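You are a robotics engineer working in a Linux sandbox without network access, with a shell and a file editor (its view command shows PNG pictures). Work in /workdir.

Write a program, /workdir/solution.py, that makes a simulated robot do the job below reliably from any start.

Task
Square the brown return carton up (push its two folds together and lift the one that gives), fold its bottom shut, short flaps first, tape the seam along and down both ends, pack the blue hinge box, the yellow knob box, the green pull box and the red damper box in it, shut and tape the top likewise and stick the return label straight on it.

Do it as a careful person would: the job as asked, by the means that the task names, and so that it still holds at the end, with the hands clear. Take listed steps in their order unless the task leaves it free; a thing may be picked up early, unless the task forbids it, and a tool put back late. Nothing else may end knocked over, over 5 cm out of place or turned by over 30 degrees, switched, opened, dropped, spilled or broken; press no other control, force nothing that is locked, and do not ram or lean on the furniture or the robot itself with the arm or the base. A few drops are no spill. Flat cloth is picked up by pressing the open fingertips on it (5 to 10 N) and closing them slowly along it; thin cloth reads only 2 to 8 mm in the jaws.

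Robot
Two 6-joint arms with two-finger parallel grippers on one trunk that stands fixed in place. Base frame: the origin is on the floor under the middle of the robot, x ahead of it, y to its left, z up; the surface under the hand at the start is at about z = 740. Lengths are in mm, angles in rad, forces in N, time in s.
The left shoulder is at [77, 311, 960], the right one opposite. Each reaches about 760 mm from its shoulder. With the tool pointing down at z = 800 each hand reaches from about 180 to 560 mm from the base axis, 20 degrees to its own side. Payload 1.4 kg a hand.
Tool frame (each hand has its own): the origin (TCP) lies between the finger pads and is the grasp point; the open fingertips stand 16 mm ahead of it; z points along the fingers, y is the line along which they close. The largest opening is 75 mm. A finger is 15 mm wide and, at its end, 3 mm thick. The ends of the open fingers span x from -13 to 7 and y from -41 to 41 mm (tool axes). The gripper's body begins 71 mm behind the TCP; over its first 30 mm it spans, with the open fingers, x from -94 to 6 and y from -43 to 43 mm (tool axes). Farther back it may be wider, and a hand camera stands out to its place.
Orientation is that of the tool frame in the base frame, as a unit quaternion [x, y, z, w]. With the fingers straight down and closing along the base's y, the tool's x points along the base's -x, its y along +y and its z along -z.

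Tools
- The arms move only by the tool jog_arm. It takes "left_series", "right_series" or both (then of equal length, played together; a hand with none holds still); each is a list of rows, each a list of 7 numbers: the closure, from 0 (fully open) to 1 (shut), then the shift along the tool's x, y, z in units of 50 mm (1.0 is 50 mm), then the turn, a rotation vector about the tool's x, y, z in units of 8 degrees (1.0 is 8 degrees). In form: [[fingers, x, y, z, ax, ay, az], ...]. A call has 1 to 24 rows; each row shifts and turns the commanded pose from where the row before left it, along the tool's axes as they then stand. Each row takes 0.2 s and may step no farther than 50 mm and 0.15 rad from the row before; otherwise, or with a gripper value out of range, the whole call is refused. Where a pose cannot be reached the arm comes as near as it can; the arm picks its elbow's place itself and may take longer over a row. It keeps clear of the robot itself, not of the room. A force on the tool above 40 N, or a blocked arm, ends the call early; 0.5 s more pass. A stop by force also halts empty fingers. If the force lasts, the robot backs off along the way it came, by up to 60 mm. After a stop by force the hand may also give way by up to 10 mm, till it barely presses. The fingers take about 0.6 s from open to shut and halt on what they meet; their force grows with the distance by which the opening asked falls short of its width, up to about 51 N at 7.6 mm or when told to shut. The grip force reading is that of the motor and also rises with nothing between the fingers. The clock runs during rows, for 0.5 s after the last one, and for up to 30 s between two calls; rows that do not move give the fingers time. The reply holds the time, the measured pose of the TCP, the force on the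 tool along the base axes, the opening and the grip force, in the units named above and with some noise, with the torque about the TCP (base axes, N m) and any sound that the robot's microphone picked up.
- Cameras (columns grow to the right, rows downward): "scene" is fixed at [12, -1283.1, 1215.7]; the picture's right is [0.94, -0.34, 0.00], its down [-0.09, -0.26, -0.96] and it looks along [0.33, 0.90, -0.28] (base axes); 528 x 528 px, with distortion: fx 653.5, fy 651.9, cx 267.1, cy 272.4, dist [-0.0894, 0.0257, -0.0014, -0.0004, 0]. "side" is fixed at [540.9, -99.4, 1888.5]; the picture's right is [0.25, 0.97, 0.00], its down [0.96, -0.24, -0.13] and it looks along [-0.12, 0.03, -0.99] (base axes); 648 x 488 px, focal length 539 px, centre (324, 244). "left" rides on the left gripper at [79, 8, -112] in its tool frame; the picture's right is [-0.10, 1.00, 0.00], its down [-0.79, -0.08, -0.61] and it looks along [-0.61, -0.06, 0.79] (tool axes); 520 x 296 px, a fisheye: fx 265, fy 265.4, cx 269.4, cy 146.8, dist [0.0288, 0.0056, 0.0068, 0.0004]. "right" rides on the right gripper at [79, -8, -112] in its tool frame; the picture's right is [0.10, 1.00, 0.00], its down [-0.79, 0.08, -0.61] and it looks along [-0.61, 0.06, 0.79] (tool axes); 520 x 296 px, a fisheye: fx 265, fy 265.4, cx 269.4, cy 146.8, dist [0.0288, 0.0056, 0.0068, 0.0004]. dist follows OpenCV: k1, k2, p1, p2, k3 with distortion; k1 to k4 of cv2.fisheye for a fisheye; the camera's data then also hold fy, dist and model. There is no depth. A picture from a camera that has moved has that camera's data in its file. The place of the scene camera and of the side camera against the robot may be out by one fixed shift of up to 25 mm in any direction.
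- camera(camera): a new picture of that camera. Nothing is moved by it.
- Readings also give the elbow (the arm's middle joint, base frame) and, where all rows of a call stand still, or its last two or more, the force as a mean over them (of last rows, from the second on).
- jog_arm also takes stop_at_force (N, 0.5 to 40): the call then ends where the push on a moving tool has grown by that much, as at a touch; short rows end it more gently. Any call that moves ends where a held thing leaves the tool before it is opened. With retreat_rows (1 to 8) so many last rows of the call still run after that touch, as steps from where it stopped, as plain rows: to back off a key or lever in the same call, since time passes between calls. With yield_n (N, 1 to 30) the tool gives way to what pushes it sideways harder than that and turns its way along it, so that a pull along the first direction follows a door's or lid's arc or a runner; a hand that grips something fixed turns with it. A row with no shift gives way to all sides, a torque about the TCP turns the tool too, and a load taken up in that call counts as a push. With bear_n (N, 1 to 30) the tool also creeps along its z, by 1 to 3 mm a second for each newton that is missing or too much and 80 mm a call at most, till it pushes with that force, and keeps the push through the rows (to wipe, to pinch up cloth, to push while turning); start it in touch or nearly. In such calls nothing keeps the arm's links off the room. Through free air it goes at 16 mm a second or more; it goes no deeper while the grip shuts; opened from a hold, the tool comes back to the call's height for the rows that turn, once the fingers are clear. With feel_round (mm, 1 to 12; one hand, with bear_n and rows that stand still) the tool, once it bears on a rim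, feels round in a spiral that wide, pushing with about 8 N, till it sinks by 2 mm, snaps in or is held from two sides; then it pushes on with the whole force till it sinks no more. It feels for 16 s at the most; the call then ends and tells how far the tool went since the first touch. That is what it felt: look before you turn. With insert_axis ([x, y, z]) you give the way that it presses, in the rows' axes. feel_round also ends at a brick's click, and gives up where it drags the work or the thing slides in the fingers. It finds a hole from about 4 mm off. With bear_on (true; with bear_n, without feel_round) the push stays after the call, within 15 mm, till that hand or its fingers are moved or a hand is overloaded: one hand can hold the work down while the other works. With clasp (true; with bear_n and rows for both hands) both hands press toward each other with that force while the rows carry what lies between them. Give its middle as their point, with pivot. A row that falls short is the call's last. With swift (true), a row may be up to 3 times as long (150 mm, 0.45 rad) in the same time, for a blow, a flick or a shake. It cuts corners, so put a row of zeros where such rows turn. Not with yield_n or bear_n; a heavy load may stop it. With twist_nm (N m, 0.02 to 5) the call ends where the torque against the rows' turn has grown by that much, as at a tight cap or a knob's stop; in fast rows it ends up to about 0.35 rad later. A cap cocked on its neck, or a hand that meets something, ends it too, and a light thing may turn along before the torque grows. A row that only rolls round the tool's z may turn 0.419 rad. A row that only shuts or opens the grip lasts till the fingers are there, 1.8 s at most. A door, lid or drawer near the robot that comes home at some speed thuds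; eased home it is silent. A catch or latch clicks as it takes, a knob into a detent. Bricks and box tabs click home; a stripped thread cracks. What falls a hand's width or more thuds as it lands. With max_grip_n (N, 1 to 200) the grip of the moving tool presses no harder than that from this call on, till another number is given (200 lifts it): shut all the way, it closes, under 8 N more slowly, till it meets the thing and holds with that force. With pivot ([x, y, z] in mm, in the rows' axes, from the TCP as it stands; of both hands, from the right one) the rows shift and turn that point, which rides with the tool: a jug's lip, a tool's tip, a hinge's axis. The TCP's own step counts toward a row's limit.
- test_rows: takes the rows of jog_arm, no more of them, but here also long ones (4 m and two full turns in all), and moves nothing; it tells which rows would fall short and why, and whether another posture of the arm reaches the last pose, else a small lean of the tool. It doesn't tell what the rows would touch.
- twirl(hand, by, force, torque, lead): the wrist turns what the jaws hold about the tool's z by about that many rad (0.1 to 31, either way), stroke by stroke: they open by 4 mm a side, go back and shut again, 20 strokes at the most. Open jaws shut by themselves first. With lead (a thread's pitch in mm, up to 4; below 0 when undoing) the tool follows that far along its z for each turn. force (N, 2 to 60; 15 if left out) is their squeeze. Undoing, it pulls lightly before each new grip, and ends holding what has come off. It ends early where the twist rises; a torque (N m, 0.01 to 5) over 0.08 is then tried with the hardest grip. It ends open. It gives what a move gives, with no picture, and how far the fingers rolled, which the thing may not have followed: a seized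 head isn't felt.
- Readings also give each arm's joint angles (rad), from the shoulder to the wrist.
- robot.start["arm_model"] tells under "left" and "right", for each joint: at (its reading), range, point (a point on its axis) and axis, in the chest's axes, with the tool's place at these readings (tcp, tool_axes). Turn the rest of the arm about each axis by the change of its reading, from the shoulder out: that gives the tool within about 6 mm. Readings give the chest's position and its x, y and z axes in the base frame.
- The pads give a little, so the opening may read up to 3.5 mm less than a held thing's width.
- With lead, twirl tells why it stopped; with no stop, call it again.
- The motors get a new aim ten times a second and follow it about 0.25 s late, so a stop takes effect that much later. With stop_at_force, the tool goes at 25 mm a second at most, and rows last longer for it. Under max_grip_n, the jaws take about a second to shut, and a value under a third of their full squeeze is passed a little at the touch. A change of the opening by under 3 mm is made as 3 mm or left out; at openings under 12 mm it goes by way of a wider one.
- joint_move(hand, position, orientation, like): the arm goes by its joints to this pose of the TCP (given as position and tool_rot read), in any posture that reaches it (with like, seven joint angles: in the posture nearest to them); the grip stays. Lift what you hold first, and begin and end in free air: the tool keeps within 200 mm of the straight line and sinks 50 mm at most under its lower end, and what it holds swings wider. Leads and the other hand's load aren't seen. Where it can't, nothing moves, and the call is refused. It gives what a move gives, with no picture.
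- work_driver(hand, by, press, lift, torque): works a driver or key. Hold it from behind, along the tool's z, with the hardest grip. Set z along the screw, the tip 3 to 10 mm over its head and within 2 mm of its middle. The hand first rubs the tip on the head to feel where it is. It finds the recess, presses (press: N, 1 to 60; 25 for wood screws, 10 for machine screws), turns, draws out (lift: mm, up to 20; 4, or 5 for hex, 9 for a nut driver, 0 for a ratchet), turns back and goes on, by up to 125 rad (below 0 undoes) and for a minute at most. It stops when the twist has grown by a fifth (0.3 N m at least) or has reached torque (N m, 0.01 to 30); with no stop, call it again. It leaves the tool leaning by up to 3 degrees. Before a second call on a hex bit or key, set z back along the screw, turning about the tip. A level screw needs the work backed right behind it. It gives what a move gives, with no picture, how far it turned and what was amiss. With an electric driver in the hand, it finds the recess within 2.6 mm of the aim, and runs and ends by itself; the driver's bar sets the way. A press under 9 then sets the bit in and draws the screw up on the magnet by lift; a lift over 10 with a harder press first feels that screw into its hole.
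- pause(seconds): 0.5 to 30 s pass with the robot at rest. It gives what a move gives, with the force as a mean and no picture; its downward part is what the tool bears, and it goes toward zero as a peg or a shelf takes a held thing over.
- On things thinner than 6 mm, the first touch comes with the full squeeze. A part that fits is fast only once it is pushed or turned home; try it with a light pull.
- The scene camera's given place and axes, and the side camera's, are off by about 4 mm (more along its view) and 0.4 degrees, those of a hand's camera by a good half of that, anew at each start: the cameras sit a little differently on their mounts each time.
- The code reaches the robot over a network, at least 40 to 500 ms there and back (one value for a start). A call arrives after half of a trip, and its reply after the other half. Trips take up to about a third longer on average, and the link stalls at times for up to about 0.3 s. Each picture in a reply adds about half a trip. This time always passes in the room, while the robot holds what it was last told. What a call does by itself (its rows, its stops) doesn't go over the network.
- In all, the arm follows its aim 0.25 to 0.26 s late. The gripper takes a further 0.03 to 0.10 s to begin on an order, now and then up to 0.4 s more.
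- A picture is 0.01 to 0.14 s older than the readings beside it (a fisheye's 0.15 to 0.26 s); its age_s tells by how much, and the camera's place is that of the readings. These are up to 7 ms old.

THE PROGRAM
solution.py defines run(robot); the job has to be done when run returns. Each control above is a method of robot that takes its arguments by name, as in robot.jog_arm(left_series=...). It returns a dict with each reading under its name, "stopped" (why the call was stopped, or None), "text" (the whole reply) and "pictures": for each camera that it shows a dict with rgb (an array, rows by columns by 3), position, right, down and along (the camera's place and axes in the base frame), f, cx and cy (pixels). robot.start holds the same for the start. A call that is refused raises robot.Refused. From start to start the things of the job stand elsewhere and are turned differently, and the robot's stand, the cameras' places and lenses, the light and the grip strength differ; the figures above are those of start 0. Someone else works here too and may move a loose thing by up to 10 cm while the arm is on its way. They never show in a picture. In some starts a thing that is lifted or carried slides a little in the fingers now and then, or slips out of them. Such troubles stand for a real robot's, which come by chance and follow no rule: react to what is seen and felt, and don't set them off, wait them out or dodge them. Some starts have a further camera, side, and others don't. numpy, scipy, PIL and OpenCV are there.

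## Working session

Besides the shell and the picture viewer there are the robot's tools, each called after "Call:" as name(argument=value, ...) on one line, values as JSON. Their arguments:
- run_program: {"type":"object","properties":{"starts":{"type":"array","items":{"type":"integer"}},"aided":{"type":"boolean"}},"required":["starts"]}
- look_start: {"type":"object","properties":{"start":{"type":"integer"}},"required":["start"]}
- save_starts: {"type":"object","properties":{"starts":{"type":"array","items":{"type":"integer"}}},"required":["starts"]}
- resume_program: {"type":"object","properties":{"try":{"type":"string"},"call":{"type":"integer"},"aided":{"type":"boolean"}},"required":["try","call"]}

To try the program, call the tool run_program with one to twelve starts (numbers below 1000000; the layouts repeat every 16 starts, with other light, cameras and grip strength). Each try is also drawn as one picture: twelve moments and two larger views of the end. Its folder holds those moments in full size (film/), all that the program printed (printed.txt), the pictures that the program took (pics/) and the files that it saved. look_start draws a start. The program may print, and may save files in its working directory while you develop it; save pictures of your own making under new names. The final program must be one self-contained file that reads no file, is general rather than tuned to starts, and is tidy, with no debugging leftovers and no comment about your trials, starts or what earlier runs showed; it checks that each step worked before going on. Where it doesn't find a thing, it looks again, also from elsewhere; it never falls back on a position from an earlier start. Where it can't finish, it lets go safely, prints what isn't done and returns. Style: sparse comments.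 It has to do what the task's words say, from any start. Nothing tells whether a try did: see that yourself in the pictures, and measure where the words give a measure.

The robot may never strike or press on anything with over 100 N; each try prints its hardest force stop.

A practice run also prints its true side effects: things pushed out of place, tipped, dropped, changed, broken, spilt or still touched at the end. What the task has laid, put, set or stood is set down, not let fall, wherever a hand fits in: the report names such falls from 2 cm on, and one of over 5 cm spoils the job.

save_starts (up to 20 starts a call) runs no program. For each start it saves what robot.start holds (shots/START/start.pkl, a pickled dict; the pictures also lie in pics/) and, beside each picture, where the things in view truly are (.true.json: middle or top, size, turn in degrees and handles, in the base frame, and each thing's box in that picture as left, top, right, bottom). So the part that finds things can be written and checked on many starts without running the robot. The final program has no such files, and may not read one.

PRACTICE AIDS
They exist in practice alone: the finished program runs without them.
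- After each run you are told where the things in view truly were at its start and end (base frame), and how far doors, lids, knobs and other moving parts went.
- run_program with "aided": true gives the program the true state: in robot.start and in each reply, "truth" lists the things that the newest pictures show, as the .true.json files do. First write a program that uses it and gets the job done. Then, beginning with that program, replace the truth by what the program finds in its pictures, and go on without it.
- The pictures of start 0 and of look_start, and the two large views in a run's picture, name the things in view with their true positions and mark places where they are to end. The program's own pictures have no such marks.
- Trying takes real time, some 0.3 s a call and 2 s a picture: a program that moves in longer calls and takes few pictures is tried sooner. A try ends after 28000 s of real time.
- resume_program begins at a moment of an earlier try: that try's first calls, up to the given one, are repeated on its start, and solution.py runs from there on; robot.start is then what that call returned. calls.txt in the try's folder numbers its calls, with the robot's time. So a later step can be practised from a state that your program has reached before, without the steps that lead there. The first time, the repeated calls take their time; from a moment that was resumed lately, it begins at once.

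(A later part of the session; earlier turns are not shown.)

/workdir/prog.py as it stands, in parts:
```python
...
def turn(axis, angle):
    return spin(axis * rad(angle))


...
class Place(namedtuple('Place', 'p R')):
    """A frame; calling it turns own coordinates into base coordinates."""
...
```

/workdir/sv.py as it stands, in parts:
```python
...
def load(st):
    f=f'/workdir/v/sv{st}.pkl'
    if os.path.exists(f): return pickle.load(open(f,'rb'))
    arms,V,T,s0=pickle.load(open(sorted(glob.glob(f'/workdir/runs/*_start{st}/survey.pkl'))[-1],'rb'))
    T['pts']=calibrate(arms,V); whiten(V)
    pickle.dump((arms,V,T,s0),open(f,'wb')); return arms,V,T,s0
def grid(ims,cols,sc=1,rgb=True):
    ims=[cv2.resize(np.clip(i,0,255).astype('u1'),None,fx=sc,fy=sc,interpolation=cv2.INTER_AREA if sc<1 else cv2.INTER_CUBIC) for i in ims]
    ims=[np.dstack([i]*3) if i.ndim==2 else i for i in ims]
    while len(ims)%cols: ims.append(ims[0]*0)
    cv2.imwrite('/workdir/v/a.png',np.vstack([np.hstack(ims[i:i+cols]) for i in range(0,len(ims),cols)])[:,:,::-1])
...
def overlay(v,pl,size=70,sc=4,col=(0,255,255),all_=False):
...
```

```bash
cd /workdir; sed -n 1,62p runs/107_start71/log.txt | cut -c1-220; sed -n 1,175p src/h_job.py
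```

```text
[112 172s] survey [-14  -1   0] 0.4 gun [1 1 0] q82 carton [0 0 0] q54 feeder [2 1 0] q76 green [1 0 0] q65 blue [ 0  0 -1] q74 red [0 0 1] q76 yellow [0 1 2] q62
[113 204s] CHECKPOINT survey
[113 204s] park [ 330. -400.  769.] -80.0
[125 223s] found gun [ 489 -257    6] err [1 1 0] q77
[128 230s] found gun hover [ 491 -260    6] err [ 2 -2  0] q75
[130 234s] gun r [ 424 -283  761] miss [2 1 1] [0 0 0] F [ 1 -1  3] o 22
[140 251s] CHECKPOINT parked
[154 279s] found carton [365  80 -78] err [ 0 -5  0] q60
[159 297s] drag [380   7 -78] [455  10 -90] -150 0 0
[159 297s] dragged l [464 159 748] miss [-9  1  1] [0 3 0] F [-5  1  3] o 0
[159 297s] dragged r [ 463 -140  751] miss [-8  0 -2] [-1  2  0] F [-5 -1  5] o 0
[174 327s] found carton [467 -61  91] err [   1 -148 -177] q40
[179 348s] drag [ 466   14 -269] [ 441   17 -224] 150 0 0
[179 348s] dragged l [322 120 746] miss [11  2  3] [ 1 -2 -1] F [2 0 3] o 0
[179 348s] dragged r [554 -79 753] miss [-6 -8 -4] [-2  2 -1] F [-4 -3  4] o 0
[194 383s] found carton [386  69 -45] err [2 0 0] q51
[199 403s] drag [440  16 -45] [455  20 -89] -150 0 0
[199 403s] dragged l [471 166 751] miss [-20   4  -2] [1 5 1] F [-3  0  3] o 0
[199 403s] dragged r [ 456 -132  749] miss [2 2 0] [0 0 0] F [3 0 5] o 0
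[214 437s] found carton [468  86 -90] err [ 1 -3  1] q61
[220 450s] found carton hover [468  82 -91] err [ 2 -8  0] q71
[227 462s] pin free 5.978543893958999
[228 464s] ledge 2.873454816025742
[233 472s] floor 0.48958498462855005 0.5706505300537401
[233 472s] under r [ 368 -167  741] miss [-2  3  1] [0 0 0] F [ 1 -1  2] o 75
[238 486s]  carton [538 236 742] yaw -115 tilt 0 | lw 36 rw 36
[261 548s] shell [471 194 -35  -2   2   4  21  21] err [-49  20 -16  45   2   4  21  21] q19
[287 596s] shell [541 232 -19   2  -4  10   0   4] err [20 58  0 49 -4 10  0  4] q25
[319 653s] shell [518 171 -21   0  -6  -8   0  14] err [-3 -3 -2 47 -6 -8  0 14] q26
[319 653s] TROUBLE the carton is not to be seen ['<lambda>', 'handle', 'square', 'find_carton']
[325 676s] AGAIN the carton is not to be seen
[340 713s] found carton [520 161  73] err [ -20  -64 -179] q37
[372 771s] found carton [662  93 162] err [ 122 -132  -89] q41
[372 771s] TROUBLE no room or reach to slide the carton ['<lambda>', 'handle', 'square', 'lay_ready', 'drag', 'choose']
[377 794s] AGAIN no room or reach to slide the carton
[390 818s] found carton [644 121 174] err [108 -94 -77] q18
[422 873s] found carton [ 535  214 -108] err [-2 -1  0] q30
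[479 985s] found carton [ 523  220 -102] err [-14   5   7] q33
[479 985s] TROUBLE the carton is not to be seen ['<lambda>', 'handle', 'square', 'lay_ready', 'find']
[485 1007s] AGAIN the carton is not to be seen
[498 1034s] found carton [ 533  213 -106] err [ -1 -17  11] q24
[530 1091s] found carton [ 536  234 -118] err [ 2  5 -1] q28
[587 1208s] found carton [ 548  261 -117] err [13 31 -1] q43
[591 1236s] drag [ 513  194 -117] [475  50 -90] -60 0 0
[591 1236s] dragged l [476 107 748] miss [-1  3  1] [1 1 0] F [3 1 4] o 0
[591 1236s] dragged r [477  -7 753] miss [-2 -3 -4] [-1  1 -1] F [0 4 6] o 0
[606 1267s] found carton [484  94 -93] err [ 1 -5  0] q26
[638 1325s] found carton [483  95 -93] err [ 0 -5  0] q45
[644 1341s] found carton hover [483  75 -92] err [  0 -24   2] q49
[644 1341s] MISS the carton has moved
[660 1372s] found carton [484  94 -92] err [ 1 -5  2] q42
[666 1388s] found carton hover [483  77 -92] err [  0 -22   1] q51
[672 1399s] pin free 6.128034938907945
[673 1401s] ledge 2.910600530391548
[679 1410s] floor 0.6657985088939995 2.8125898114124084
[679 1410s] under r [ 378 -154  743] miss [-3  1 -1] [0 0 0] F [ 0 -1  0] o 75
[683 1417s] floor 0.6657985088939995 0.3089835669434251
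[683 1417s] under r [ 378 -164  741] miss [-3 11  0] [1 0 1] F [ 0 -3  3] o 75
[688 1431s]  carton [485 100 742] yaw -95 tilt 0 | lw 131 rb 4 rw 131
[711 1495s] shell [485  97  -4  -3   1   1  -2   2] err [ 1  0  0 -1  1  1 -2  2] q60
[712 1498s] CHECKPOINT square
[715 1506s] pinched r [389  83 912] miss [-2  1 -4] [0 2 0] F [ 1  0 -1] o 3
# ---------------------------------------------------------------- the job

LOW_TIP, PIN_TIP = vec(0, -39, 16), vec(0, -3, 15)
SLOTS = {'green': (-31, 12, 7), 'blue': (29, 12, 7), 'red': (-31, 12, 37), 'yellow': (29, 12, 45)}
LEG, END = 58, HALF_L + ROLLER_RADIUS
ALOFT = Aim(vec(330, 560, 1150), down(35, 50))
TAPE_SPOTS = [place(433, y, TABLE, yaw) for y, yaw in ((-85, 5), (-75, 6), (-65, 7), (-55, 7.5))]
PACK_SPOT = place(412, 30, TABLE, 7)


class Job(Eyes):
    stance = gun_home = None
    packed, labelled, pin_height = frozenset(), False, 5

    def press(self, arm, aim, force):
        """Comes down on aim and tells the height at which it bears."""
        self.go(arm, aim, aim.push(-force * Z), step=4)
        return arm.pose(aim.at)[2]

    # laying the flat carton ready

    def flat_room(self, poses, *skip, beside=0):
        """The room round the flat carton at each x, y and yaw of its middle, with some more beside its left fold."""
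        face = vec(*product(np.linspace(-186 - beside, 186, 13), np.linspace(-127, 127, 8), [6]))
        points = np.array([place(x, y, TABLE, yaw)(face) for x, y, yaw in poses])
        return np.min([distance(points, block).min(1) for block in self.blocks('carton', *skip)]
                      + [self.inside_table(points.mean(1)) - 80], 0)

    def flat_merit(self, pose, *skip):
        """Above 0 where the carton can be squared; larger is better."""
        x, y, yaw = pose
        middle = place(x, y, TABLE, yaw)
        flat = Place(middle(-75, 0, 0), middle.R)
        merit = min(520 - x, y + 60, 150 - y, 2 * (15 - abs(yaw + 90)), self.flat_room(vec(pose), *skip, beside=50)[0] + 6,
                    self.inside_table(flat(0, -127, 0)) - 20)
        if merit < -15:
            return merit - 100
        return min(merit, self.ease(self.right, [self.lifter(flat, 0, 0).by(30 * flat.R[:, 0])], 0, ['carton', 'table', *skip]) + 5,
                   self.ease(self.left, [self.pin(flat, -142, 0), self.pin(flat, -119, 0, 25)], 1, ['carton', 'table', *skip]))

    def drag(self, start, end):
        """Slides the flat carton with a fingertip of each hand pressed on it."""
        spots = [place(x, y, TABLE + 9, yaw) for x, y, yaw in ramp(start, start, end, step=(8, 8, 3))]

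        def touches(arm, x, y, swing, some=slice(None)):
            lean = np.interp(max(norm((spot(x, y, 0) - arm.base)[:2]) for spot in (spots[0], spots[-1])), (420, 660), (0, 45))
            return [Aim(spot(x, y, 0), down(heading(spot(x, y, 0) - arm.base) + swing * arm.sign, lean), vec(4, 0, 16))
                    for spot in spots[some]]

        def rate(option):
            paths = {arm: touches(arm, sign * option[0], sign * option[1], option[2], slice(None, None, max(len(spots) // 3, 1)))
                     for arm, sign in zip(self.arms, (1, -1))}
            uncrossed = min(a.point[1] - b.point[1] for a, b in zip(*paths.values()))
            return min(uncrossed, *[self.ease(arm, [a], 1, ['carton', 'table'], [b]) for arm in self.arms
                                    for a, b in zip(paths[arm], paths[self.other(arm)])])

        x, y, swing = choose(product((-150, 150, -110, 110, -60, 60), (0, 80, -80, 100), (0, -30)), rate, 25, 5, 'to slide the carton')
        paths = {arm: touches(arm, sign * x, sign * y, swing) for arm, sign in zip(self.arms, (1, -1))}
        self.rest(self.right)
        for arm, path in paths.items():
            self.travel(arm, path[0].by(40 * Z), 1)
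        self.move({arm: [path[0].by(4 * Z), path[0].push(-5 * Z)] for arm, path in paths.items()}, step=12)
        self.move({arm: [b.push(2.5 * unit(b.point - a.point) - 5 * Z) for a, b in zip(path, path[1:])] for arm, path in paths.items()})
        self.note('drag', I(start), I(end), x, y, swing); self.st('dragged', *self.arms)
        self.move({arm: [path[-1].push(-5 * Z), path[-1], path[-1].by(50 * Z)] for arm, path in paths.items()}, step=15)

    def lay_ready(self):
        """Slides the flat carton to where both hands can work on it."""
        for tries in range(8):
            flat = self.find('carton', *self.arms)
            now = vec(*flat(75, 0, 0)[:2], wrap(flat.yaw + 90) - 90)
            if self.flat_merit(now) > -2 * tries:
                return
            goals = sorted(product(range(425, 510, 10), range(-40, 145, 10), range(-99, -80, 3)),
                           key=lambda goal: norm(goal - now) + 4 * abs(goal[2] + 90))
            goal = choose(goals, self.flat_merit, 15, -np.inf, 'to square the carton')
            if self.flat_merit(goal) < 5:
                goal = choose(sorted(goals, key=lambda goal: goal[1]), lambda goal: self.flat_merit(goal, *BOXES), 12, 0,
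                              'to square the carton')
                self.make_room(place(*goal[:2], TABLE, goal[2]).block((-250, -145, 0), (200, 145, 1)))
            nodes = np.vstack([now, goal, (now + goal) / 2 + self.random.uniform(-1, 1, (150, 3)) * (90, 120, abs(now - goal)[2] / 2 + 5)])
            for skip in ((), BOXES):
                need = min(8, *self.flat_room(nodes[:2], *skip)) - 3
                path = shortest(nodes, vec(.1, .1, .35), lambda poses: self.flat_room(poses, *skip) > need)
                if path is not None:
                    break
            else:
                raise Trouble('there is no way to slide the carton')
            self.drag(now, now + (path[1] - now) * min(1, 45 / (abs(path[1] - now)[2] + 1)))
        raise Trouble('the flat carton does not slide into place')

    # squaring

    @staticmethod
    def pin(flat, y, z, lean=0):
        return Aim(flat(0, y, z), flat.R @ turn(Y, -lean) @ down(0, 0, 35), PIN_TIP)

    @staticmethod
    def lifter(flat, angle, off=3, force=2):
        wall = Place(flat(110, -105, 0), flat.R @ turn(Y, -angle))
        return Aim(wall(np.interp(angle, (0, 50), (140, 128)), 0, -off), flat.R @ down(90, 0, 42), LOW_TIP,
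                   force * wall.R[:, 2] - max(cos(angle), 0) * flat.R[:, 0])

    def pin_flat(self, flat):
        """Sets the left fingertips on the ledge of the lower bottom flap."""
        left = self.left
        self.travel(left, self.pin(flat, -142, 40), 1)
        self.check_stayed('carton', *self.arms)
        self.go(left, self.pin(flat, -142, 10), step=15)
        floor = self.press(left, self.pin(flat, -142, 0), 2) - TABLE
        pressed = self.press(left, self.pin(flat, -142, 0), 8)
        z = floor + self.pin_height
        self.go(left, self.pin(flat, -142, 0), self.pin(flat, -142, z + 4), self.pin(flat, -136, z), step=3)
        self.settle(left)
        self.go(left, self.pin(flat, -119, z), step=3)
        self.note('pin free', left.pose(PIN_TIP)[2] - TABLE - floor)
        ledge = self.press(left, self.pin(flat, -119, floor + 3), 8) - pressed
        self.note('ledge', ledge)
        if abs(ledge - 3) > 1.8:
            self.pin_height += 1.2 * np.sign(3 - ledge)
            self.go(left, self.pin(flat, -119, z), self.pin(flat, -142, 70), step=12)
            raise Miss('the ledge was missed')

    def square(self):
        left, right = self.arms
        self.lay_ready()
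        flat = self.places['carton']
        under = self.lifter(flat, 0, 0, 0).push(NONE).by(4 * flat.R[:, 1])
        outside = under.by(26 * flat.R[:, 0])
        self.travel(right, outside.by(60 * Z), 0)
        self.pin_flat(flat)
        self.go(right, outside.by(12 * Z), step=20)
        floor = self.press(right, outside, 2) - TABLE
        for level in floor + vec(1.5, 0, -1.5):
            self.go(right, outside.by((floor + 4) * Z), outside.by(level * Z), step=3)
            self.settle(right)
            self.go(right, under.by(level * Z), step=4)
            self.note('floor', floor, right.pose(LOW_TIP)[2] - TABLE - floor); self.st('under', right)
            if right.pose(LOW_TIP)[2] < TABLE + floor + 2.6:  # any higher, it is between the layers
                break
        flat = Place(flat(0, 4, floor), flat.R)
        self.go(right, *[self.lifter(flat, a) for a in range(4, 105, 5)], step=8)
        held = left.aim.about(PIN_TIP + 6 * X)
        leaning = held._replace(R=turn(flat.R[:, 1], -25) @ held.R)
        self.go(left, leaning, swing=4)
        self.go(right, *[self.lifter(flat, a, force=3) for a in range(110, 136, 5)], step=12)
        self.tell()
        self.wait(20)
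        self.go(right, *[self.lifter(flat, a, 8, 0) for a in range(135, 80, -10)], self.lifter(flat, 80, 8, 0).back(60), step=15)
        loose = leaning.push(NONE)
        self.go(left, loose, loose.by(5 * Z), loose.by(flat.R @ vec(0, -25, 20)), step=12)
        self.carton_lies(place(*flat.p, flat.yaw + 90), LEGS)
        self.find_carton(Stance(LEGS, True))

    # turning the carton over

    def pinch_flap(self, length, spot):
        """Pinches the lying carton's upper flap; gives the arm and its way to tip the carton onto spot."""
        lying = self.carton
        first, last = lying((length + FLAP) / 2, 0, 0), spot(-HALF_W, 0, 0)

        def lifting(pitch, arm, slant, y):
            part, aside, lift, bend = (np.interp(pitch, (0, 20, 35, 45, 70, 80, 90), column) for column in (
                (0, .18, .4, .55, 1, 1, 1), (0, 0, 0, .1, 1, 1, 1), (0, 0, 20, 35, 35, 12, 0), (15, 8, 5, 5, 5, 0, 0)))
            R = turn(Z, lying.yaw + aside * wrap(spot.yaw - lying.yaw)) @ turn(Y, pitch)
            edge = first + lying.R @ ((last - first) @ lying.R * (part, aside, 0)) + lift * Z
            hinge = Place(edge + R @ vec(-length, y * arm.sign, 155), R @ turn(Y, bend))
            return Aim(hinge(28 - FLAP, 0, 0), hinge.R @ turn(Z, -slant * arm.sign) @ frame(X, arm.sign * Y))

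        def way(grip):
            return [lifting(0, *grip).back(70).by(-15 * Z)] + [lifting(pitch, *grip) for pitch in range(0, 91, 5)]

        grip = choose(product(self.arms[::-1], (35, 45, 25, 55), (20, 40)), lambda grip: self.ease(grip[0], way(grip), 1, ['carton']),
                      15, -8, 'to stand the carton up')
        arm, aims = grip[0], way(grip)
```

```bash
cd /workdir; ls runs/107_start71 | grep "views\|shot" | head -30; cat > t27.py <<'E'
from sv import *
V=[]
for n in ('0174_carton','0606_carton'):
    d=pickle.load(open(f'runs/107_start71/views_{n}.pkl','rb')); V+=d['views'][:4]
grid([v.rgb[::-1,::-1] for v in V],2,1.1)
E
python3 t27.py
```

```text
shot_0238_scene.pkl
shot_0688_scene.pkl
shot_0746_scene.pkl
shot_0750_scene.pkl
shot_0780_scene.pkl
shot_0800_scene.pkl
shot_0805_scene.pkl
shot_0808_scene.pkl
shot_0812_scene.pkl
shot_0816_scene.pkl
shot_0865_scene.pkl
shot_0874_scene.pkl
shot_0922_scene.pkl
shot_0937_scene.pkl
shot_1151_scene.pkl
shot_1157_scene.pkl
shot_1209_scene.pkl
shot_1215_scene.pkl
shot_1268_scene.pkl
shot_1274_scene.pkl
shot_1326_scene.pkl
shot_1332_scene.pkl
shot_1387_scene.pkl
shot_1391_scene.pkl
shot_1421_scene.pkl
shot_1441_scene.pkl
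shot_1446_scene.pkl
shot_1449_scene.pkl
shot_1453_scene.pkl
shot_1457_scene.pkl
```

View /workdir/v/a.png

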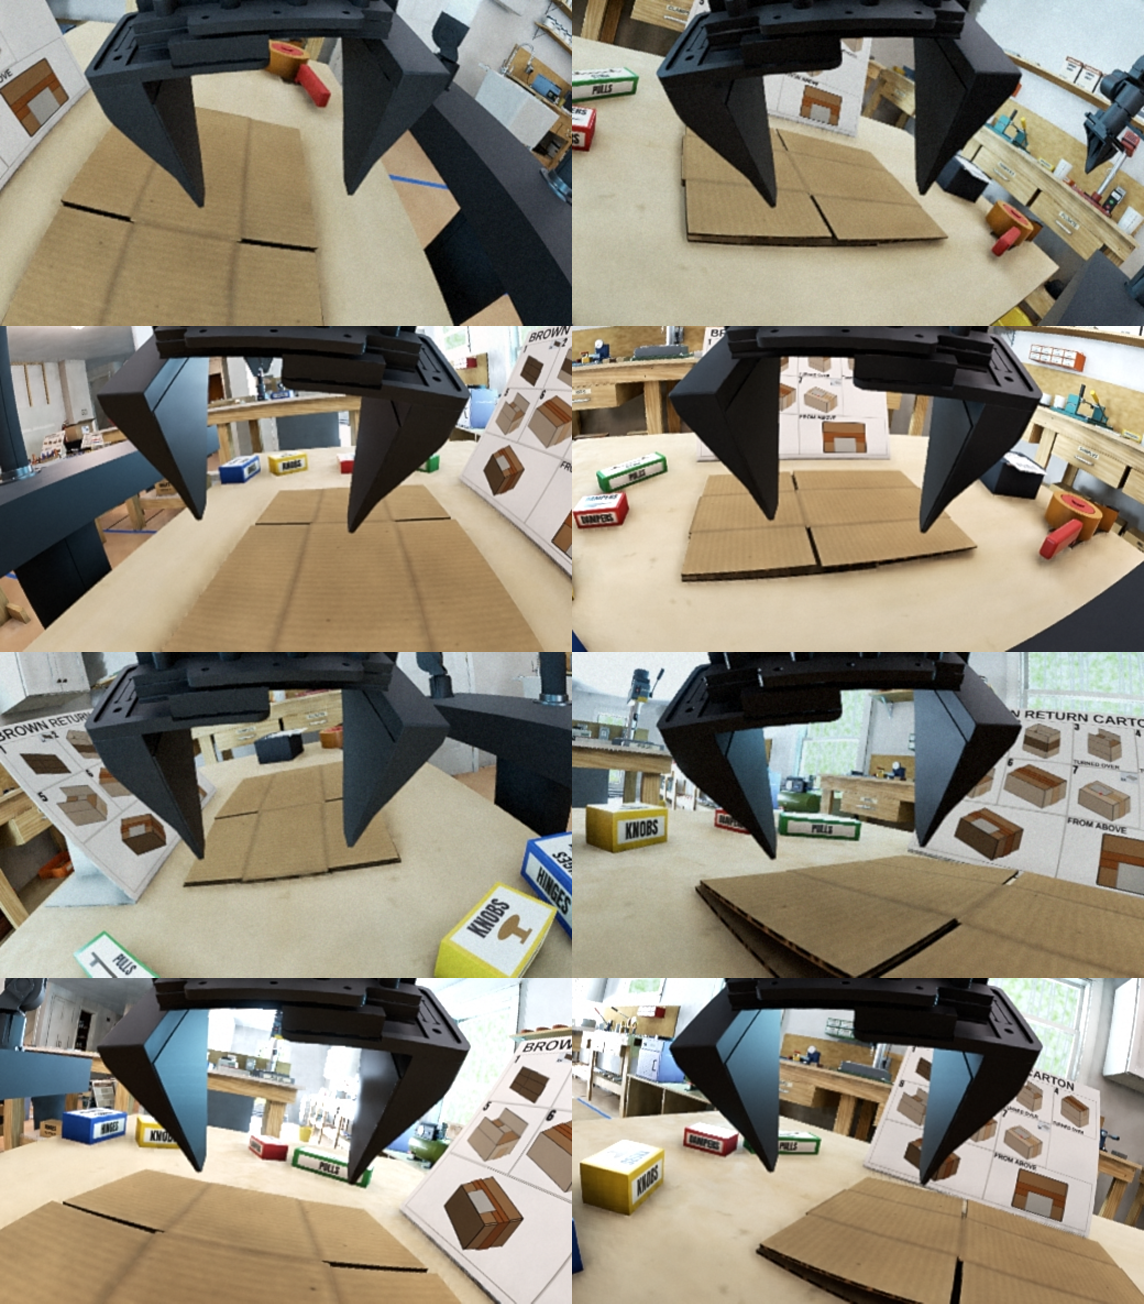

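```bash
cd /workdir; cat src/d_sight.py
```

```text
# ---------------------------------------------------------------- the hand cameras

TONES = vec([1 / 3, 1, 0], [1 / 3, -1, 1], [1 / 3, 0, -1])


class View:
    """A hand camera's picture; the arm's calibration tells where it was taken from."""

    def __init__(self, arm, other, picture):
        self.arm, self.rgb, self.cast = arm, picture['rgb'], NONE
        self.focal, self.centre = vec(picture['f'], picture['fy']), vec(picture['cx'], picture['cy'])
        angles = np.linspace(0, 1.4, 300)
        self.fisheye = angles, angles * (1 + angles[:, None] ** vec(2, 4, 6, 8) @ picture['dist'])
        axes = Rotation.from_matrix(np.c_[picture['right'], picture['down'], picture['along']]).as_matrix()
        self.mount = Place(arm.told.local(picture['position']), arm.told.R.T @ axes)
        chain, tool = arm.chain(arm.q), arm.pose
        self.q, self.slack = arm.q - arm.offset, (tool.p - chain.p, chain.R.T @ tool.R)
        self.locate()
        self.free = self.past_arms = np.ones(self.rgb.shape[:2], np.uint8)
        for body in (arm, other):
            for ball, radius in zip(*body.body(body.q, 1 - body.opening / OPENING)):
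                way = norm(ball - self.eye.p)
                if way > radius + 8 and self.eye.local(ball)[2] > .2 * way:
                    cv2.circle(self.free, self.project(ball).astype(int).tolist(),
                               int(1.1 * self.focal[0] * np.arcsin(radius / way)), 0, -1)

    def locate(self):
        p, R = self.arm.chain(self.q + self.arm.offset)[:2]
        tool = Place(p + self.slack[0], R @ self.slack[1])
        self.eye = Place(tool(self.mount.p + self.arm.mount[:3]), tool.R @ spin(self.arm.mount[3:]) @ self.mount.R)

    def hide(self, blocks):
        self.free = self.past_arms.copy()
        for middle, half in blocks:
            points = middle(RIMS @ solid(-half, half)).reshape(-1, 3)
            points = points[unit(self.eye.local(points))[:, 2] > .2]
            if len(points):
                cv2.fillConvexPoly(self.free, cv2.convexHull(self.project(points).astype(np.int32)), 0)

    @cached_property
    def tone(self):
        """Logarithms of brightness, red over green and green over blue."""
        return (np.log(cv2.GaussianBlur(self.rgb + np.float32(12), (0, 0), .6)) @ TONES).astype(np.float32)

    def sample(self, image, pixels):
        """The image's values at the pixels, and whether these are in plain view."""
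        pixels = pixels.astype(np.float32)
        return cv2.remap(image, pixels, None, cv2.INTER_LINEAR), cv2.remap(self.free, pixels, None, cv2.INTER_NEAREST) > 0

    def sees(self, point):
        return self.sample(self.free, self.project(point)[None, None])[1].item()

    def bent(self):
        angles, radii = self.fisheye
        return angles, radii * (1 + self.arm.optics[0] + self.arm.optics[1] * angles ** 2)

    def project(self, points):
        d = self.eye.local(points)
        radius = np.interp(np.arctan2(norm(d[..., :2], axis=-1), d[..., 2]), *self.bent())
        return unit(d[..., :2]) * radius[..., None] * self.focal + self.centre + self.arm.optics[2:]

    def rays(self, pixels):
        u = (pixels - self.centre - self.arm.optics[2:]) / self.focal
        angle = np.interp(norm(u, axis=-1), *self.bent()[::-1])[..., None]
        return np.concatenate([unit(u) * np.sin(angle), np.cos(angle)], -1) @ self.eye.R.T


def match(views):
    """Features of all views in one list, and pairs of them that look alike."""
    sift, pixels, looks, pairs = cv2.SIFT_create(900, contrastThreshold=.02, enable_precise_upscale=True), [], [], []
    for view in views:
        keys, d = sift.detectAndCompute(cv2.cvtColor(view.rgb, cv2.COLOR_RGB2GRAY), view.free)
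        pixels.append(np.reshape([key.pt for key in keys], (-1, 2)))
        looks.append(np.sqrt(d / d.sum(1, keepdims=True)) if len(keys) > 8 else None)
    first = np.cumsum([0] + [len(p) for p in pixels])
    for i, j in combinations([i for i, d in enumerate(looks) if d is not None], 2):
        unlike = 1 - looks[i] @ looks[j].T
        best, rows = np.argpartition(unlike, 1, axis=1)[:, :2], np.arange(len(unlike))
        good = (unlike[rows, best[:, 0]] < .6 * unlike[rows, best[:, 1]]) & (unlike.argmin(0)[best[:, 0]] == rows)
        if good.sum() >= 8:
            pairs += list(np.c_[first[i] + rows[good], first[j] + best[good, 0]])
    return pixels, np.reshape(pairs, (-1, 2))


FAULTS = np.r_[rad([.7, .35, .3, 3, 2, 2.2]), [2.2] * 3, [.004] * 3, .005, .005, 2, 2, .0035, .0035, 10, 6, 6]
JITTER = rad(vec(.12, .05, .05, .06, .08, .05))


def calibrate(arms, views):
    """Finds the faults of joints, cameras and shoulders for which the views agree; gives the points they agree on."""
    pixels, pairs = match(views)
    owner, size = np.repeat(np.arange(len(views)), [len(p) for p in pixels]), len(FAULTS)
    share = np.c_[np.kron([[view.arm is arm for arm in arms] for view in views], np.diag(FAULTS)),
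                  np.kron(np.eye(len(views)), np.eye(size, 6) * JITTER)]
    columns = (owner[pairs][..., None] * size + np.arange(size)).ravel()

    def lines(faults):
        found = []
        for view, own, spots in zip(views, faults.reshape(-1, size), pixels):
            view.arm.tune(own)
            view.locate()
            found.append(np.stack(np.broadcast_arrays(view.eye.p, view.rays(spots))))
        return np.hstack(found)[:, pairs.T].swapaxes(0, 1)

    def error(a, b):
        across = np.cross(a[0] - b[0], a[1])
        return 265 * (across * b[1]).sum(1) / np.hypot(norm(across, axis=1), norm(np.cross(a[0] - b[0], b[1]), axis=1))

    x = np.zeros(share.shape[1])
    for scale in (25, 15, 8, 4, 2, 1, .7, .7):
        a, b = lines(share @ x)
        e = error(a, b)
        moved = [lines(share @ x + np.tile(d, len(views))) for d in np.diag(FAULTS) / 1000]
        slope = (np.array([(error(c, b), error(a, d)) for c, d in moved]).T - e[:, None, None]) * 1000 / FAULTS
        slope = csr_matrix((slope.ravel(), columns, np.arange(len(e) + 1) * 2 * size), (len(e), len(share)))
        for _ in range(4):
            weighed = slope.T.multiply(1 / ((1 + (e / scale) ** 2) * .7 * scale) ** 2).tocsr()
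            step = np.linalg.solve(share.T @ (weighed @ slope) @ share + np.eye(len(x)), share.T @ (weighed @ e) + x)
            x, e = x - step, e - slope @ (share @ step)
    a, b = lines(share @ x)
    for arm, own in zip(arms, x[:2 * size].reshape(2, -1)):
        arm.tune(own * FAULTS)
    normal = np.cross(a[1], b[1])
    way = (np.cross(b[0] - a[0], b[1]) * normal).sum(1) / ((normal ** 2).sum(1) + 1e-9)
    return (a[0] + way[:, None] * a[1])[(np.abs(error(a, b)) < .7) & (norm(normal, axis=1) > .25)]


# Shapes are stacks of plates, each given by a corner and its two neighbours.

STEPS = (np.arange(6) + .5) / 6
CORNERS = vec([1, 0, 0], [0, 1, 0], [-1, 1, 1], [0, 0, 1])
SIDES = np.roll(CORNERS, -1, 0) - CORNERS
RIMS = (CORNERS[:, None] + STEPS[:, None] * SIDES[:, None]).reshape(-1, 3)


def plate(corner, u, v):
    return vec(*corner) + vec(NONE, u, v)


def solid(low, high):
    size = np.diag(np.subtract(high, low))
    return np.array([plate(corner, way * size[i - 1], way * size[i - 2]) for corner, way in ((low, 1), (high, -1))
                     for i in range(3)])


def depth(eye, rays, plates):
    """How far each ray runs until it meets a plate."""
    u, v = plates[:, 1] - plates[:, 0], plates[:, 2] - plates[:, 0]
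    into = np.linalg.inv(np.stack([u, v, np.cross(u, v)], 1))
    start, way = (eye - plates[:, 0])[:, None] @ into, rays @ into
    run = -start[..., 2] / (way[..., 2] + 1e-18)
    inside = (np.abs(start + run[..., None] * way - .5)[..., :2].max(-1) <= .5) & (run > 0)
    return np.where(inside, run, np.inf).min(0)


class Edges:
    """The contrast that the views show across the outline of shape(x), by the offset from it in pixels."""

    def __init__(self, views, shape, x, contrast, offsets, creases=0):
        plates = shape(x)
        points = (RIMS @ np.array([plates] + [shape(x + .1 * d) for d in np.eye(len(x))])).reshape(len(x) + 1, -1, 3)
        along = np.repeat(SIDES @ plates, len(STEPS), 1).reshape(-1, 3)
        found = [(0 * offsets[None], 0 * x[None], vec(.3), [True])]
        for view in views:
            eye, pixels = view.eye.p, view.project(points)
            normal = unit(view.project(points[0] + .01 * along) - pixels[0])[:, ::-1] * (1, -1)
            before, after = (depth(eye, view.rays(pixels[0] + side * normal), plates) for side in (-1, 1))
            sign, way = np.isfinite(before) * 1. - np.isfinite(after), norm(points[0] - eye, axis=1)
            inner = (sign == 0) & (np.minimum(before, after) > way - 8) & (creases > 0)
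            use = ((sign != 0) | inner) & view.sample(view.free, pixels[:1])[1][0]
            if not use.any():
                continue
            (a, a_seen), (b, b_seen) = (view.sample(view.tone, pixels[0, use, None] + (offsets[:, None] + side)
                                                    * normal[use, None]) for side in (-1, 1))
            outline = np.tanh(np.maximum(sign[use, None] * ((a - b) @ contrast), 0))
            crease = creases * np.tanh(5 * np.abs(a - b)[..., 0])
            found.append((np.where(inner[use, None], crease, outline) * a_seen * b_seen,
                          (10 * (pixels[1:] - pixels[0]) * normal).sum(-1).T[use],
                          np.minimum(norm(along[use], axis=1) / way[use], .25), sign[use] != 0))
        self.offsets = offsets
        self.strength, self.slope, self.weight, self.outer = map(np.concatenate, zip(*found))

    def scores(self, changes, blur):
        smooth = cv2.blur(self.strength, (blur, 1))
        at = np.interp(changes @ self.slope.T, self.offsets, np.arange(len(self.offsets))).round().astype(int)
        return smooth[np.arange(len(smooth)), at] @ self.weight / self.weight.sum()

    def draw(self, change, stray, spread, widths):
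        """Draws the change on to the nearest edges, in ever narrower windows."""
        for width in widths:
            off = self.offsets - (self.slope @ change)[:, None]
            pull = self.strength ** 2 * np.exp(-.5 * (off / width) ** 2)
            weighed = self.slope.T * (8 * self.weight * pull.max(1) / width)
            change = change + np.linalg.solve(weighed @ self.slope + np.diag(spread ** -2.), weighed @ (
                (pull * off).sum(1) / (pull.sum(1) + 1e-9)) - (stray + change) / spread ** 2)
        return change


def fit(views, shape, starts, spread, contrast, **options):
    """The x near one of the starts that lays shape(x) on the views' edges, and the share of its outline that shows."""
    spread = vec(*spread)
    grid = vec(*product(*[np.linspace(-s, s, n) for s, n in zip(spread, (13, 13, 9))]))
    grid = np.pad(grid, ((0, 0), (0, len(spread) - 3)))

    def rough(start):
        scores = Edges(views, shape, start, contrast, np.arange(-50., 51), **options).scores(grid, 5)
        return scores.max(), start + grid[scores.argmax()]

    def fine(x):
        mean = x
        for widths in ((5, 5, 4, 4, 3, 3), (3, 2.5, 2, 2, 2, 2), (2, 1.5, 1.5, 1.5, 1.5, 1.5)):
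            edges = Edges(views, shape, x, contrast, np.arange(-12, 12.1, .5), **options)
            x = x + edges.draw(0 * x, x - mean, spread, widths)
        edges = Edges(views, shape, x, contrast, vec(-1, 0, 1), **options)
        return np.average(edges.strength.max(1), weights=edges.weight * edges.outer), x

    best = sorted((rough(vec(*start)) for start in starts), key=lambda found: -found[0])[:3]
    return max((fine(x) for _, x in best), key=lambda found: found[0])[::-1]


GRID = np.stack(np.mgrid[60:1100:4, -860:860:4, :1], -1)[:, :, 0].astype(float)


def mosaic(views, z, likeness):
    """A map of likeness(tone) at height z over the table."""
    points, total, weights = GRID + (TABLE + z) * Z, 0, 1e-3
    for view in views:
        values, seen = view.sample(likeness(view.tone - view.cast).astype(np.float32), view.project(points))
        way = view.eye.p - points
        weight = seen * (way[..., 2] * 400 / (way ** 2).sum(-1)) ** 3
        total, weights = total + weight * values, weights + weight
    return (total / weights).astype(np.float32)


def whiten(views):
    """Gives each view the tone that the bare table has in it."""
    points = GRID[60:190:3, 100:340:3] + TABLE * Z
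    tones = np.ma.masked_invalid([np.where(seen[..., None], tone, np.nan)
                                  for tone, seen in (view.sample(view.tone, view.project(points)) for view in views)])
    tones, casts = tones.reshape(len(views), -1, 3), np.zeros((len(views), 1, 3))
    for _ in range(3):
        common = np.ma.median(tones - casts, 0)
        bare = (common[:, 0] > np.ma.median(common[:, 0])).filled(False)
        casts = np.ma.median((tones - common)[:, bare], 1, keepdims=True).filled(0)
    for view, cast in zip(views, casts[:, 0] + np.ma.median(common[bare], 0).filled(0)):
        view.cast = cast


def spotted(chart, plates, yaws):
    """The likeliest places of the shape on a map: for each, x, y and yaw at all yaws, the best first, and a score."""
    size, scores = int(norm(plates[..., :2], axis=-1).max() / 3) + 14, []
    for yaw in yaws:
        stamp = np.zeros((2 * size + 1,) * 2, np.float32)
        for corners in CORNERS @ place(0, 0, 0, yaw)(plates):
            cv2.fillConvexPoly(stamp, (corners[:, 1::-1] / 4 + size).round().astype(np.int32), 1)
        scores.append(cv2.filter2D(chart, -1, stamp - cv2.GaussianBlur(stamp, (0, 0), 4), borderType=cv2.BORDER_CONSTANT))
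    scores, points = np.reshape(scores, (len(yaws), -1)), GRID.reshape(-1, 3)[:, :2]
    while True:
        near = norm(points - points[scores.max(0).argmax()], axis=1) < 60
        starts = np.c_[points[near][scores[:, near].argmax(1)], yaws]
        yield starts[np.argsort(-scores[:, near].max(1))], max(scores.max(), 1e-6)
        scores[:, near] = -np.inf
```

```bash
cd /workdir; cat > t27.py <<'E'
from sv import *
ims=[]
for run,n in (('107_start68',1),('107_start61',1)):
    f=sorted(glob.glob(f'runs/{run}/views_*_label.pkl'))[n]
    d=pickle.load(open(f,'rb')); x=d['x']; print(f,x,d['T']['return label'])
    sh=Place(vec(x[0], x[1], x[3]), turn(Z, x[2]) @ turn(X, -x[4]) @ turn(Y, x[5]))(LABEL_WHITE)
    ims+=[overlay(v,sh,150,2.2)[::-1,::-1] for v in d['views']]
grid(ims,4,1)
E
python3 t27.py; for r in runs/10[4-7]_start*; do [ -f $r/log.txt ] && echo $r $(grep " label \[.*err" $r/log.txt | sed -n 2p | cut -c1-100) $(grep "return label" $r/log.txt | sed -n '1p;2p' | sed 's/.*yaw \(-*[0-9]*\) .*return label/\1/'); done
```

```text
runs/107_start68/views_1238_label.pkl [379.4 126.3  16.5 907.3  43.2   6.2] {'name': 'return label', 'centre': array([380.1, 123.9, 904. ]), 'size': [76.0, 114.0, 0.0], 'yaw': np.float64(11.2), 'tilt': 45, 'foot_top_z': [863.0, 946.0]}
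runs/107_start61/views_1326_label.pkl [392.8 -11.5  -0.6 908.7  43.   -2.1] {'name': 'return label', 'centre': array([391.6, -11.8, 908. ]), 'size': [76.0, 114.0, 0.0], 'yaw': np.float64(-1.2), 'tilt': 45, 'foot_top_z': [870.0, 947.0]}
runs/104_start48 [1329 2358s] label [393 -17 0 908 42 -1] err [-1 1 -1] q76 -89 [395 -18 856] 1.2 1 -90 [394 -21 845] 1.2 0
runs/104_start49 [1477 2445s] label [396 -11 -2 908 43 0] err [3 2 0] q64 -92 [393 -17 855] -1.7 0 -92 [393 -20 845] -1.7 0
runs/104_start50
runs/104_start51 [1252 1953s] label [397 82 1 908 41 -2] err [1 2 0] q71 -90 [394 83 855] 0.3 2 -90 [392 79 846] 0.3 0
runs/104_start52 [1283 2247s] label [392 130 2 907 41 -1] err [-1 3 1] q71 -89 [396 125 855] 0.3 2 -89 [396 122 846] 0.3 0
runs/104_start53 [1220 1913s] label [401 33 0 907 41 -2] err [-1 2 0] q74 -90 [393 26 855] 1.5 2 -90 [392 22 845] 1.5 0
runs/104_start54
runs/104_start55 [1896 3046s] label [398 -12 -1 908 41 -2] err [2 2 1] q69 -91 [395 -14 855] -1.8 0 -92 [393 -17 845] -1.8 0
runs/104_start56 [1293 2120s] label [396 -17 0 908 41 -2] err [ 1 0 -1] q76 -90 [395 -18 855] 0.2 2 -90 [394 -21 845] 0.2 0
runs/104_start57 [1307 2401s] label [396 110 -10 908 43 -2] err [ 1 2 -1] q77 -99 [393 108 856] -9.4 1 -98 [392 104 845] -8.4 0
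runs/104_start58 [1316 2233s] label [393 -14 -1 907 42 -1] err [1 1 0] q77 -90 [393 -13 856] -0.2 2 -90 [393 -16 845] -0.2 0
runs/104_start59 [1300 2060s] label [398 90 -2 909 41 -2] err [-2 1 0] q75 -91 [396 85 855] -0.8 2 -92 [395 82 845] -0.8 0
runs/105_start58
runs/107_start60 [1268 2029s] label [395 30 -1 907 41 -1] err [1 1 0] q57 -90 [393 22 856] 0.0 2 -91 [392 18 846] 0.0 0
runs/107_start61 [1326 2258s] label [393 -12 -1 909 43 -2] err [1 0 1] q64 -92 [395 -13 856] -3.2 0 -92 [394 -16 845] -3.2 0
runs/107_start62
runs/107_start63 [1246 1968s] label [395 45 1 912 41 0] err [0 2 1] q74 -90 [398 41 856] 0.0 1 -90 [397 38 845] 0.0 0
runs/107_start64 [1357 2197s] label [393 -12 -1 908 42 -1] err [1 2 0] q51 -91 [394 -14 855] -1.0 2 -91 [392 -17 845] -1.0 0
runs/107_start65 [1303 2191s] label [396 -13 -1 909 42 -2] err [0 0 0] q73 -91 [391 -15 855] -0.8 0 -91 [391 -18 846] -0.8 0
runs/107_start66 [1746 2707s] label [393 -8 -1 906 42 -2] err [1 1 0] q77 -90 [393 -14 855] 0.4 1 -90 [392 -17 846] 0.4 0
runs/107_start67 [1330 2125s] label [394 87 0 907 41 -1] err [1 1 0] q74 -90 [393 86 856] 0.2 2 -90 [392 83 846] 0.2 0
runs/107_start68 [1238 1979s] label [379 126 16 907 43 6] err [-1 2 5] q62 -89 [399 118 858] -5.8 6 -89 [398 114 845] -4.8 0
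runs/107_start69 [1339 2145s] label [394 31 0 904 41 0] err [-1 1 0] q79 -90 [394 25 855] -0.3 0 -90 [393 22 845] -0.3 0
runs/107_start70 [1252 2177s] label [394 125 0 906 44 -1] err [1 0 0] q73 -90 [394 127 855] -0.1 1 -90 [394 123 846] -0.1 0
runs/107_start71 [1735 3331s] label [395 -21 -1 914 46 -3] err [ 0 4 -2] q71 -90 [393 -22 855] 1.4 0 -90 [393 -25 845] 1.4 0
```

View /workdir/v/a.png

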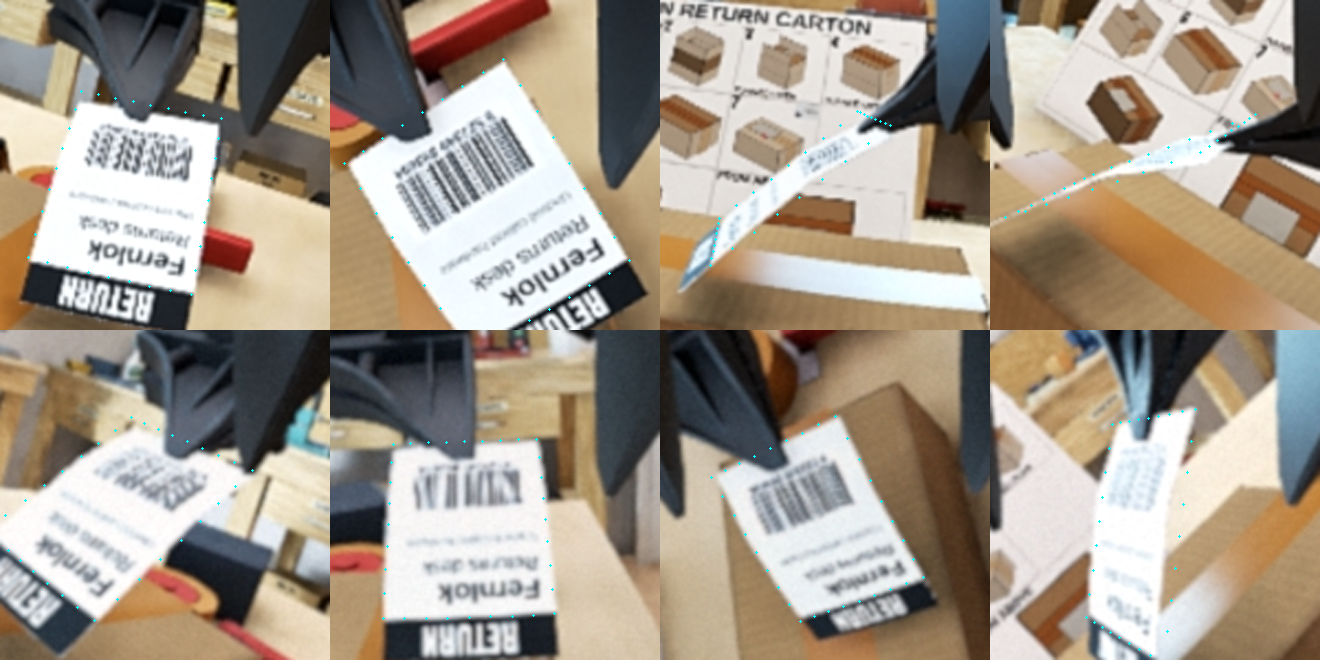

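```bash
cd /workdir; sed -n 226,240p runs/107_start71/calls.txt; cat sol_aid.py; cat aid.py; cat src/a_geom.py | sed -n 1,176p
```

```text
226 460.0 s jog_arm
227 462.0 s jog_arm
228 463.8 s jog_arm
229 465.2 s jog_arm
230 467.0 s jog_arm
231 468.4 s jog_arm
232 469.5 s jog_arm
233 471.7 s jog_arm
234 477.2 s jog_arm
235 481.8 s jog_arm
236 484.0 s jog_arm
237 486.2 s jog_arm
238 486.5 s camera
239 507.4 s pause
240 511.6 s jog_arm
import sys; sys.path.insert(0,'/workdir')
from aid import *
def main(b): b.take(b.robot.start); b.work()
def run(robot): guard(Aid(robot),main)
from dev import *
STEPS='survey parked square stood short long taped cleared tipped open green blue red yellow short2 long2 taped2 freed gun label rest'.split()
class Aid(Dev,Job):
    def work(s,first='survey',last=None):
        for n,(_,*f) in list(zip(STEPS,s.steps()))[STEPS.index(first):STEPS.index(last)+1 if last else None]:
            s.attempt(*f)
            if n=='survey': s.align()
            s.save(n)
"""Sets up, packs, tapes and labels the return carton. Lengths in mm, angles in degrees unless they are joints."""
import re
from collections import namedtuple
from contextlib import suppress
from functools import cached_property, partial
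from heapq import heappop, heappush
from itertools import combinations, islice, product

import cv2
import numpy as np
from scipy.sparse import csr_matrix
from scipy.spatial.distance import cdist
from scipy.spatial.transform import Rotation

X, Y, Z = np.eye(3)
NONE = np.zeros(3)
rad, deg, norm = np.radians, np.degrees, np.linalg.norm


class Trouble(Exception):
    """A step did not go as planned."""


class Miss(Trouble):
    """The hand does not have the thing that it should."""


# ---------------------------------------------------------------- geometry

def vec(*a):
    return np.array(a, float)


def unit(v):
    return v / (norm(v, axis=-1, keepdims=True) + 1e-12)


def sin(a):
    return np.sin(rad(a))


def cos(a):
    return np.cos(rad(a))


def wrap(a, period=360):
    return (a + period / 2) % period - period / 2


def heading(v):
    return deg(np.arctan2(v[1], v[0]))


def spin(v):
    return Rotation.from_rotvec(v).as_matrix()


def turn(axis, angle):
    return spin(axis * rad(angle))


def rotvec(R):
    return Rotation.from_matrix(R).as_rotvec()


def frame(z, x):
    z = unit(z)
    x = unit(x - z * (z @ x))
    return np.c_[x, np.cross(z, x), z]


def down(yaw=0, lean=0, side=0):
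    """Fingers down; lean tips them toward yaw, side to the left of it."""
    return turn(Z, yaw) @ turn(X, side) @ turn(Y, -lean) @ np.diag([-1., 1, -1])


class Place(namedtuple('Place', 'p R')):
    """A frame; calling it turns own coordinates into base coordinates."""

    def __call__(self, *a):
        return self.p + np.asarray(a[0] if len(a) == 1 else a, float) @ self.R.T

    def local(self, points):
        return (points - self.p) @ self.R

    def block(self, low, high):
        low, high = vec(*low), vec(*high)
        return Place(self((low + high) / 2), self.R), (high - low) / 2

    @property
    def yaw(self):
        return heading(self.R[:, 0])


def place(x, y, z, yaw=0):
    return Place(vec(x, y, z), turn(Z, yaw))


def distance(points, block):
    middle, half = block
    d = np.abs(middle.local(points)) - half
    return norm(np.maximum(d, 0), axis=-1) + np.minimum(d.max(-1), 0)


class Aim(namedtuple('Aim', 'point R at force torque', defaults=(NONE, NONE, NONE))):
    """The tool's point `at` is to be at `point` and exert `force` there."""

    @property
    def tcp(self):
        return self.point - self.R @ self.at

    def by(self, shift):
        return self._replace(point=self.point + shift)

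    def back(self, way):
        return self.by(-way * self.R[:, 2])

    def carried(self, old, new):
        return self._replace(point=new(old.local(self.point)), R=new.R @ old.R.T @ self.R)

    def push(self, force, torque=NONE):
        return self._replace(force=force, torque=torque)

    def about(self, at):
        lever = self.R @ (self.at - at)
        return Aim(self.point - lever, self.R, at, self.force, self.torque + np.cross(lever, self.force) / 1000)


def between(a, b, step, swing, n=0):
    a = a.about(b.at)
    r = rotvec(b.R @ a.R.T)
    n = n or int(max(norm(b.point - a.point) / step, deg(norm(r)) / swing, norm(b.force - a.force) / 2) - 1e-6) + 1
    return [Aim(a.point + t * (b.point - a.point), spin(t * r) @ a.R, b.at, a.force + t * (b.force - a.force),
                a.torque + t * (b.torque - a.torque)) for t in np.arange(1, n + 1) / n]


def shortest(nodes, scale, clear):
    """A way from the first node to the second; scale turns their units into checked steps."""
    cost = cdist(nodes * scale, nodes * scale) + 2
    queue, reached = [(0, 0, [0, 0])], set()
    for _ in range(4000):
        if not queue:
            break
        _, length, path = heappop(queue)
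        a, b = path[-2:]
        if b in reached or not clear(np.linspace(nodes[a], nodes[b], int(cost[a, b]))).all():
            continue
        if b == 1:
            return nodes[path[1:]]
        reached.add(b)
        for c in set(range(len(nodes))) - reached:
            heappush(queue, (length + cost[b, c] + cost[c, 1], length + cost[b, c], path + [c]))
    return None


def ramp(*rows, step):
    """Rows filled in so that no column changes by more than its step."""
    rows = vec(*rows)
    return [row for a, b in zip(rows, rows[1:])
            for row in np.linspace(a, b, int(np.max(np.abs(b - a) / step) - 1e-6) + 2)[1:]]


def choose(options, rate, enough, least, what):
    """The first option that is good enough, or else the best."""
    best, mark = None, least
    for option in options:
        value = rate(option)
        if value >= enough:
            return option
        if value > mark:
            best, mark = option, value
    if best is None:
        raise Trouble(f'no room or reach {what}')
    return best
```

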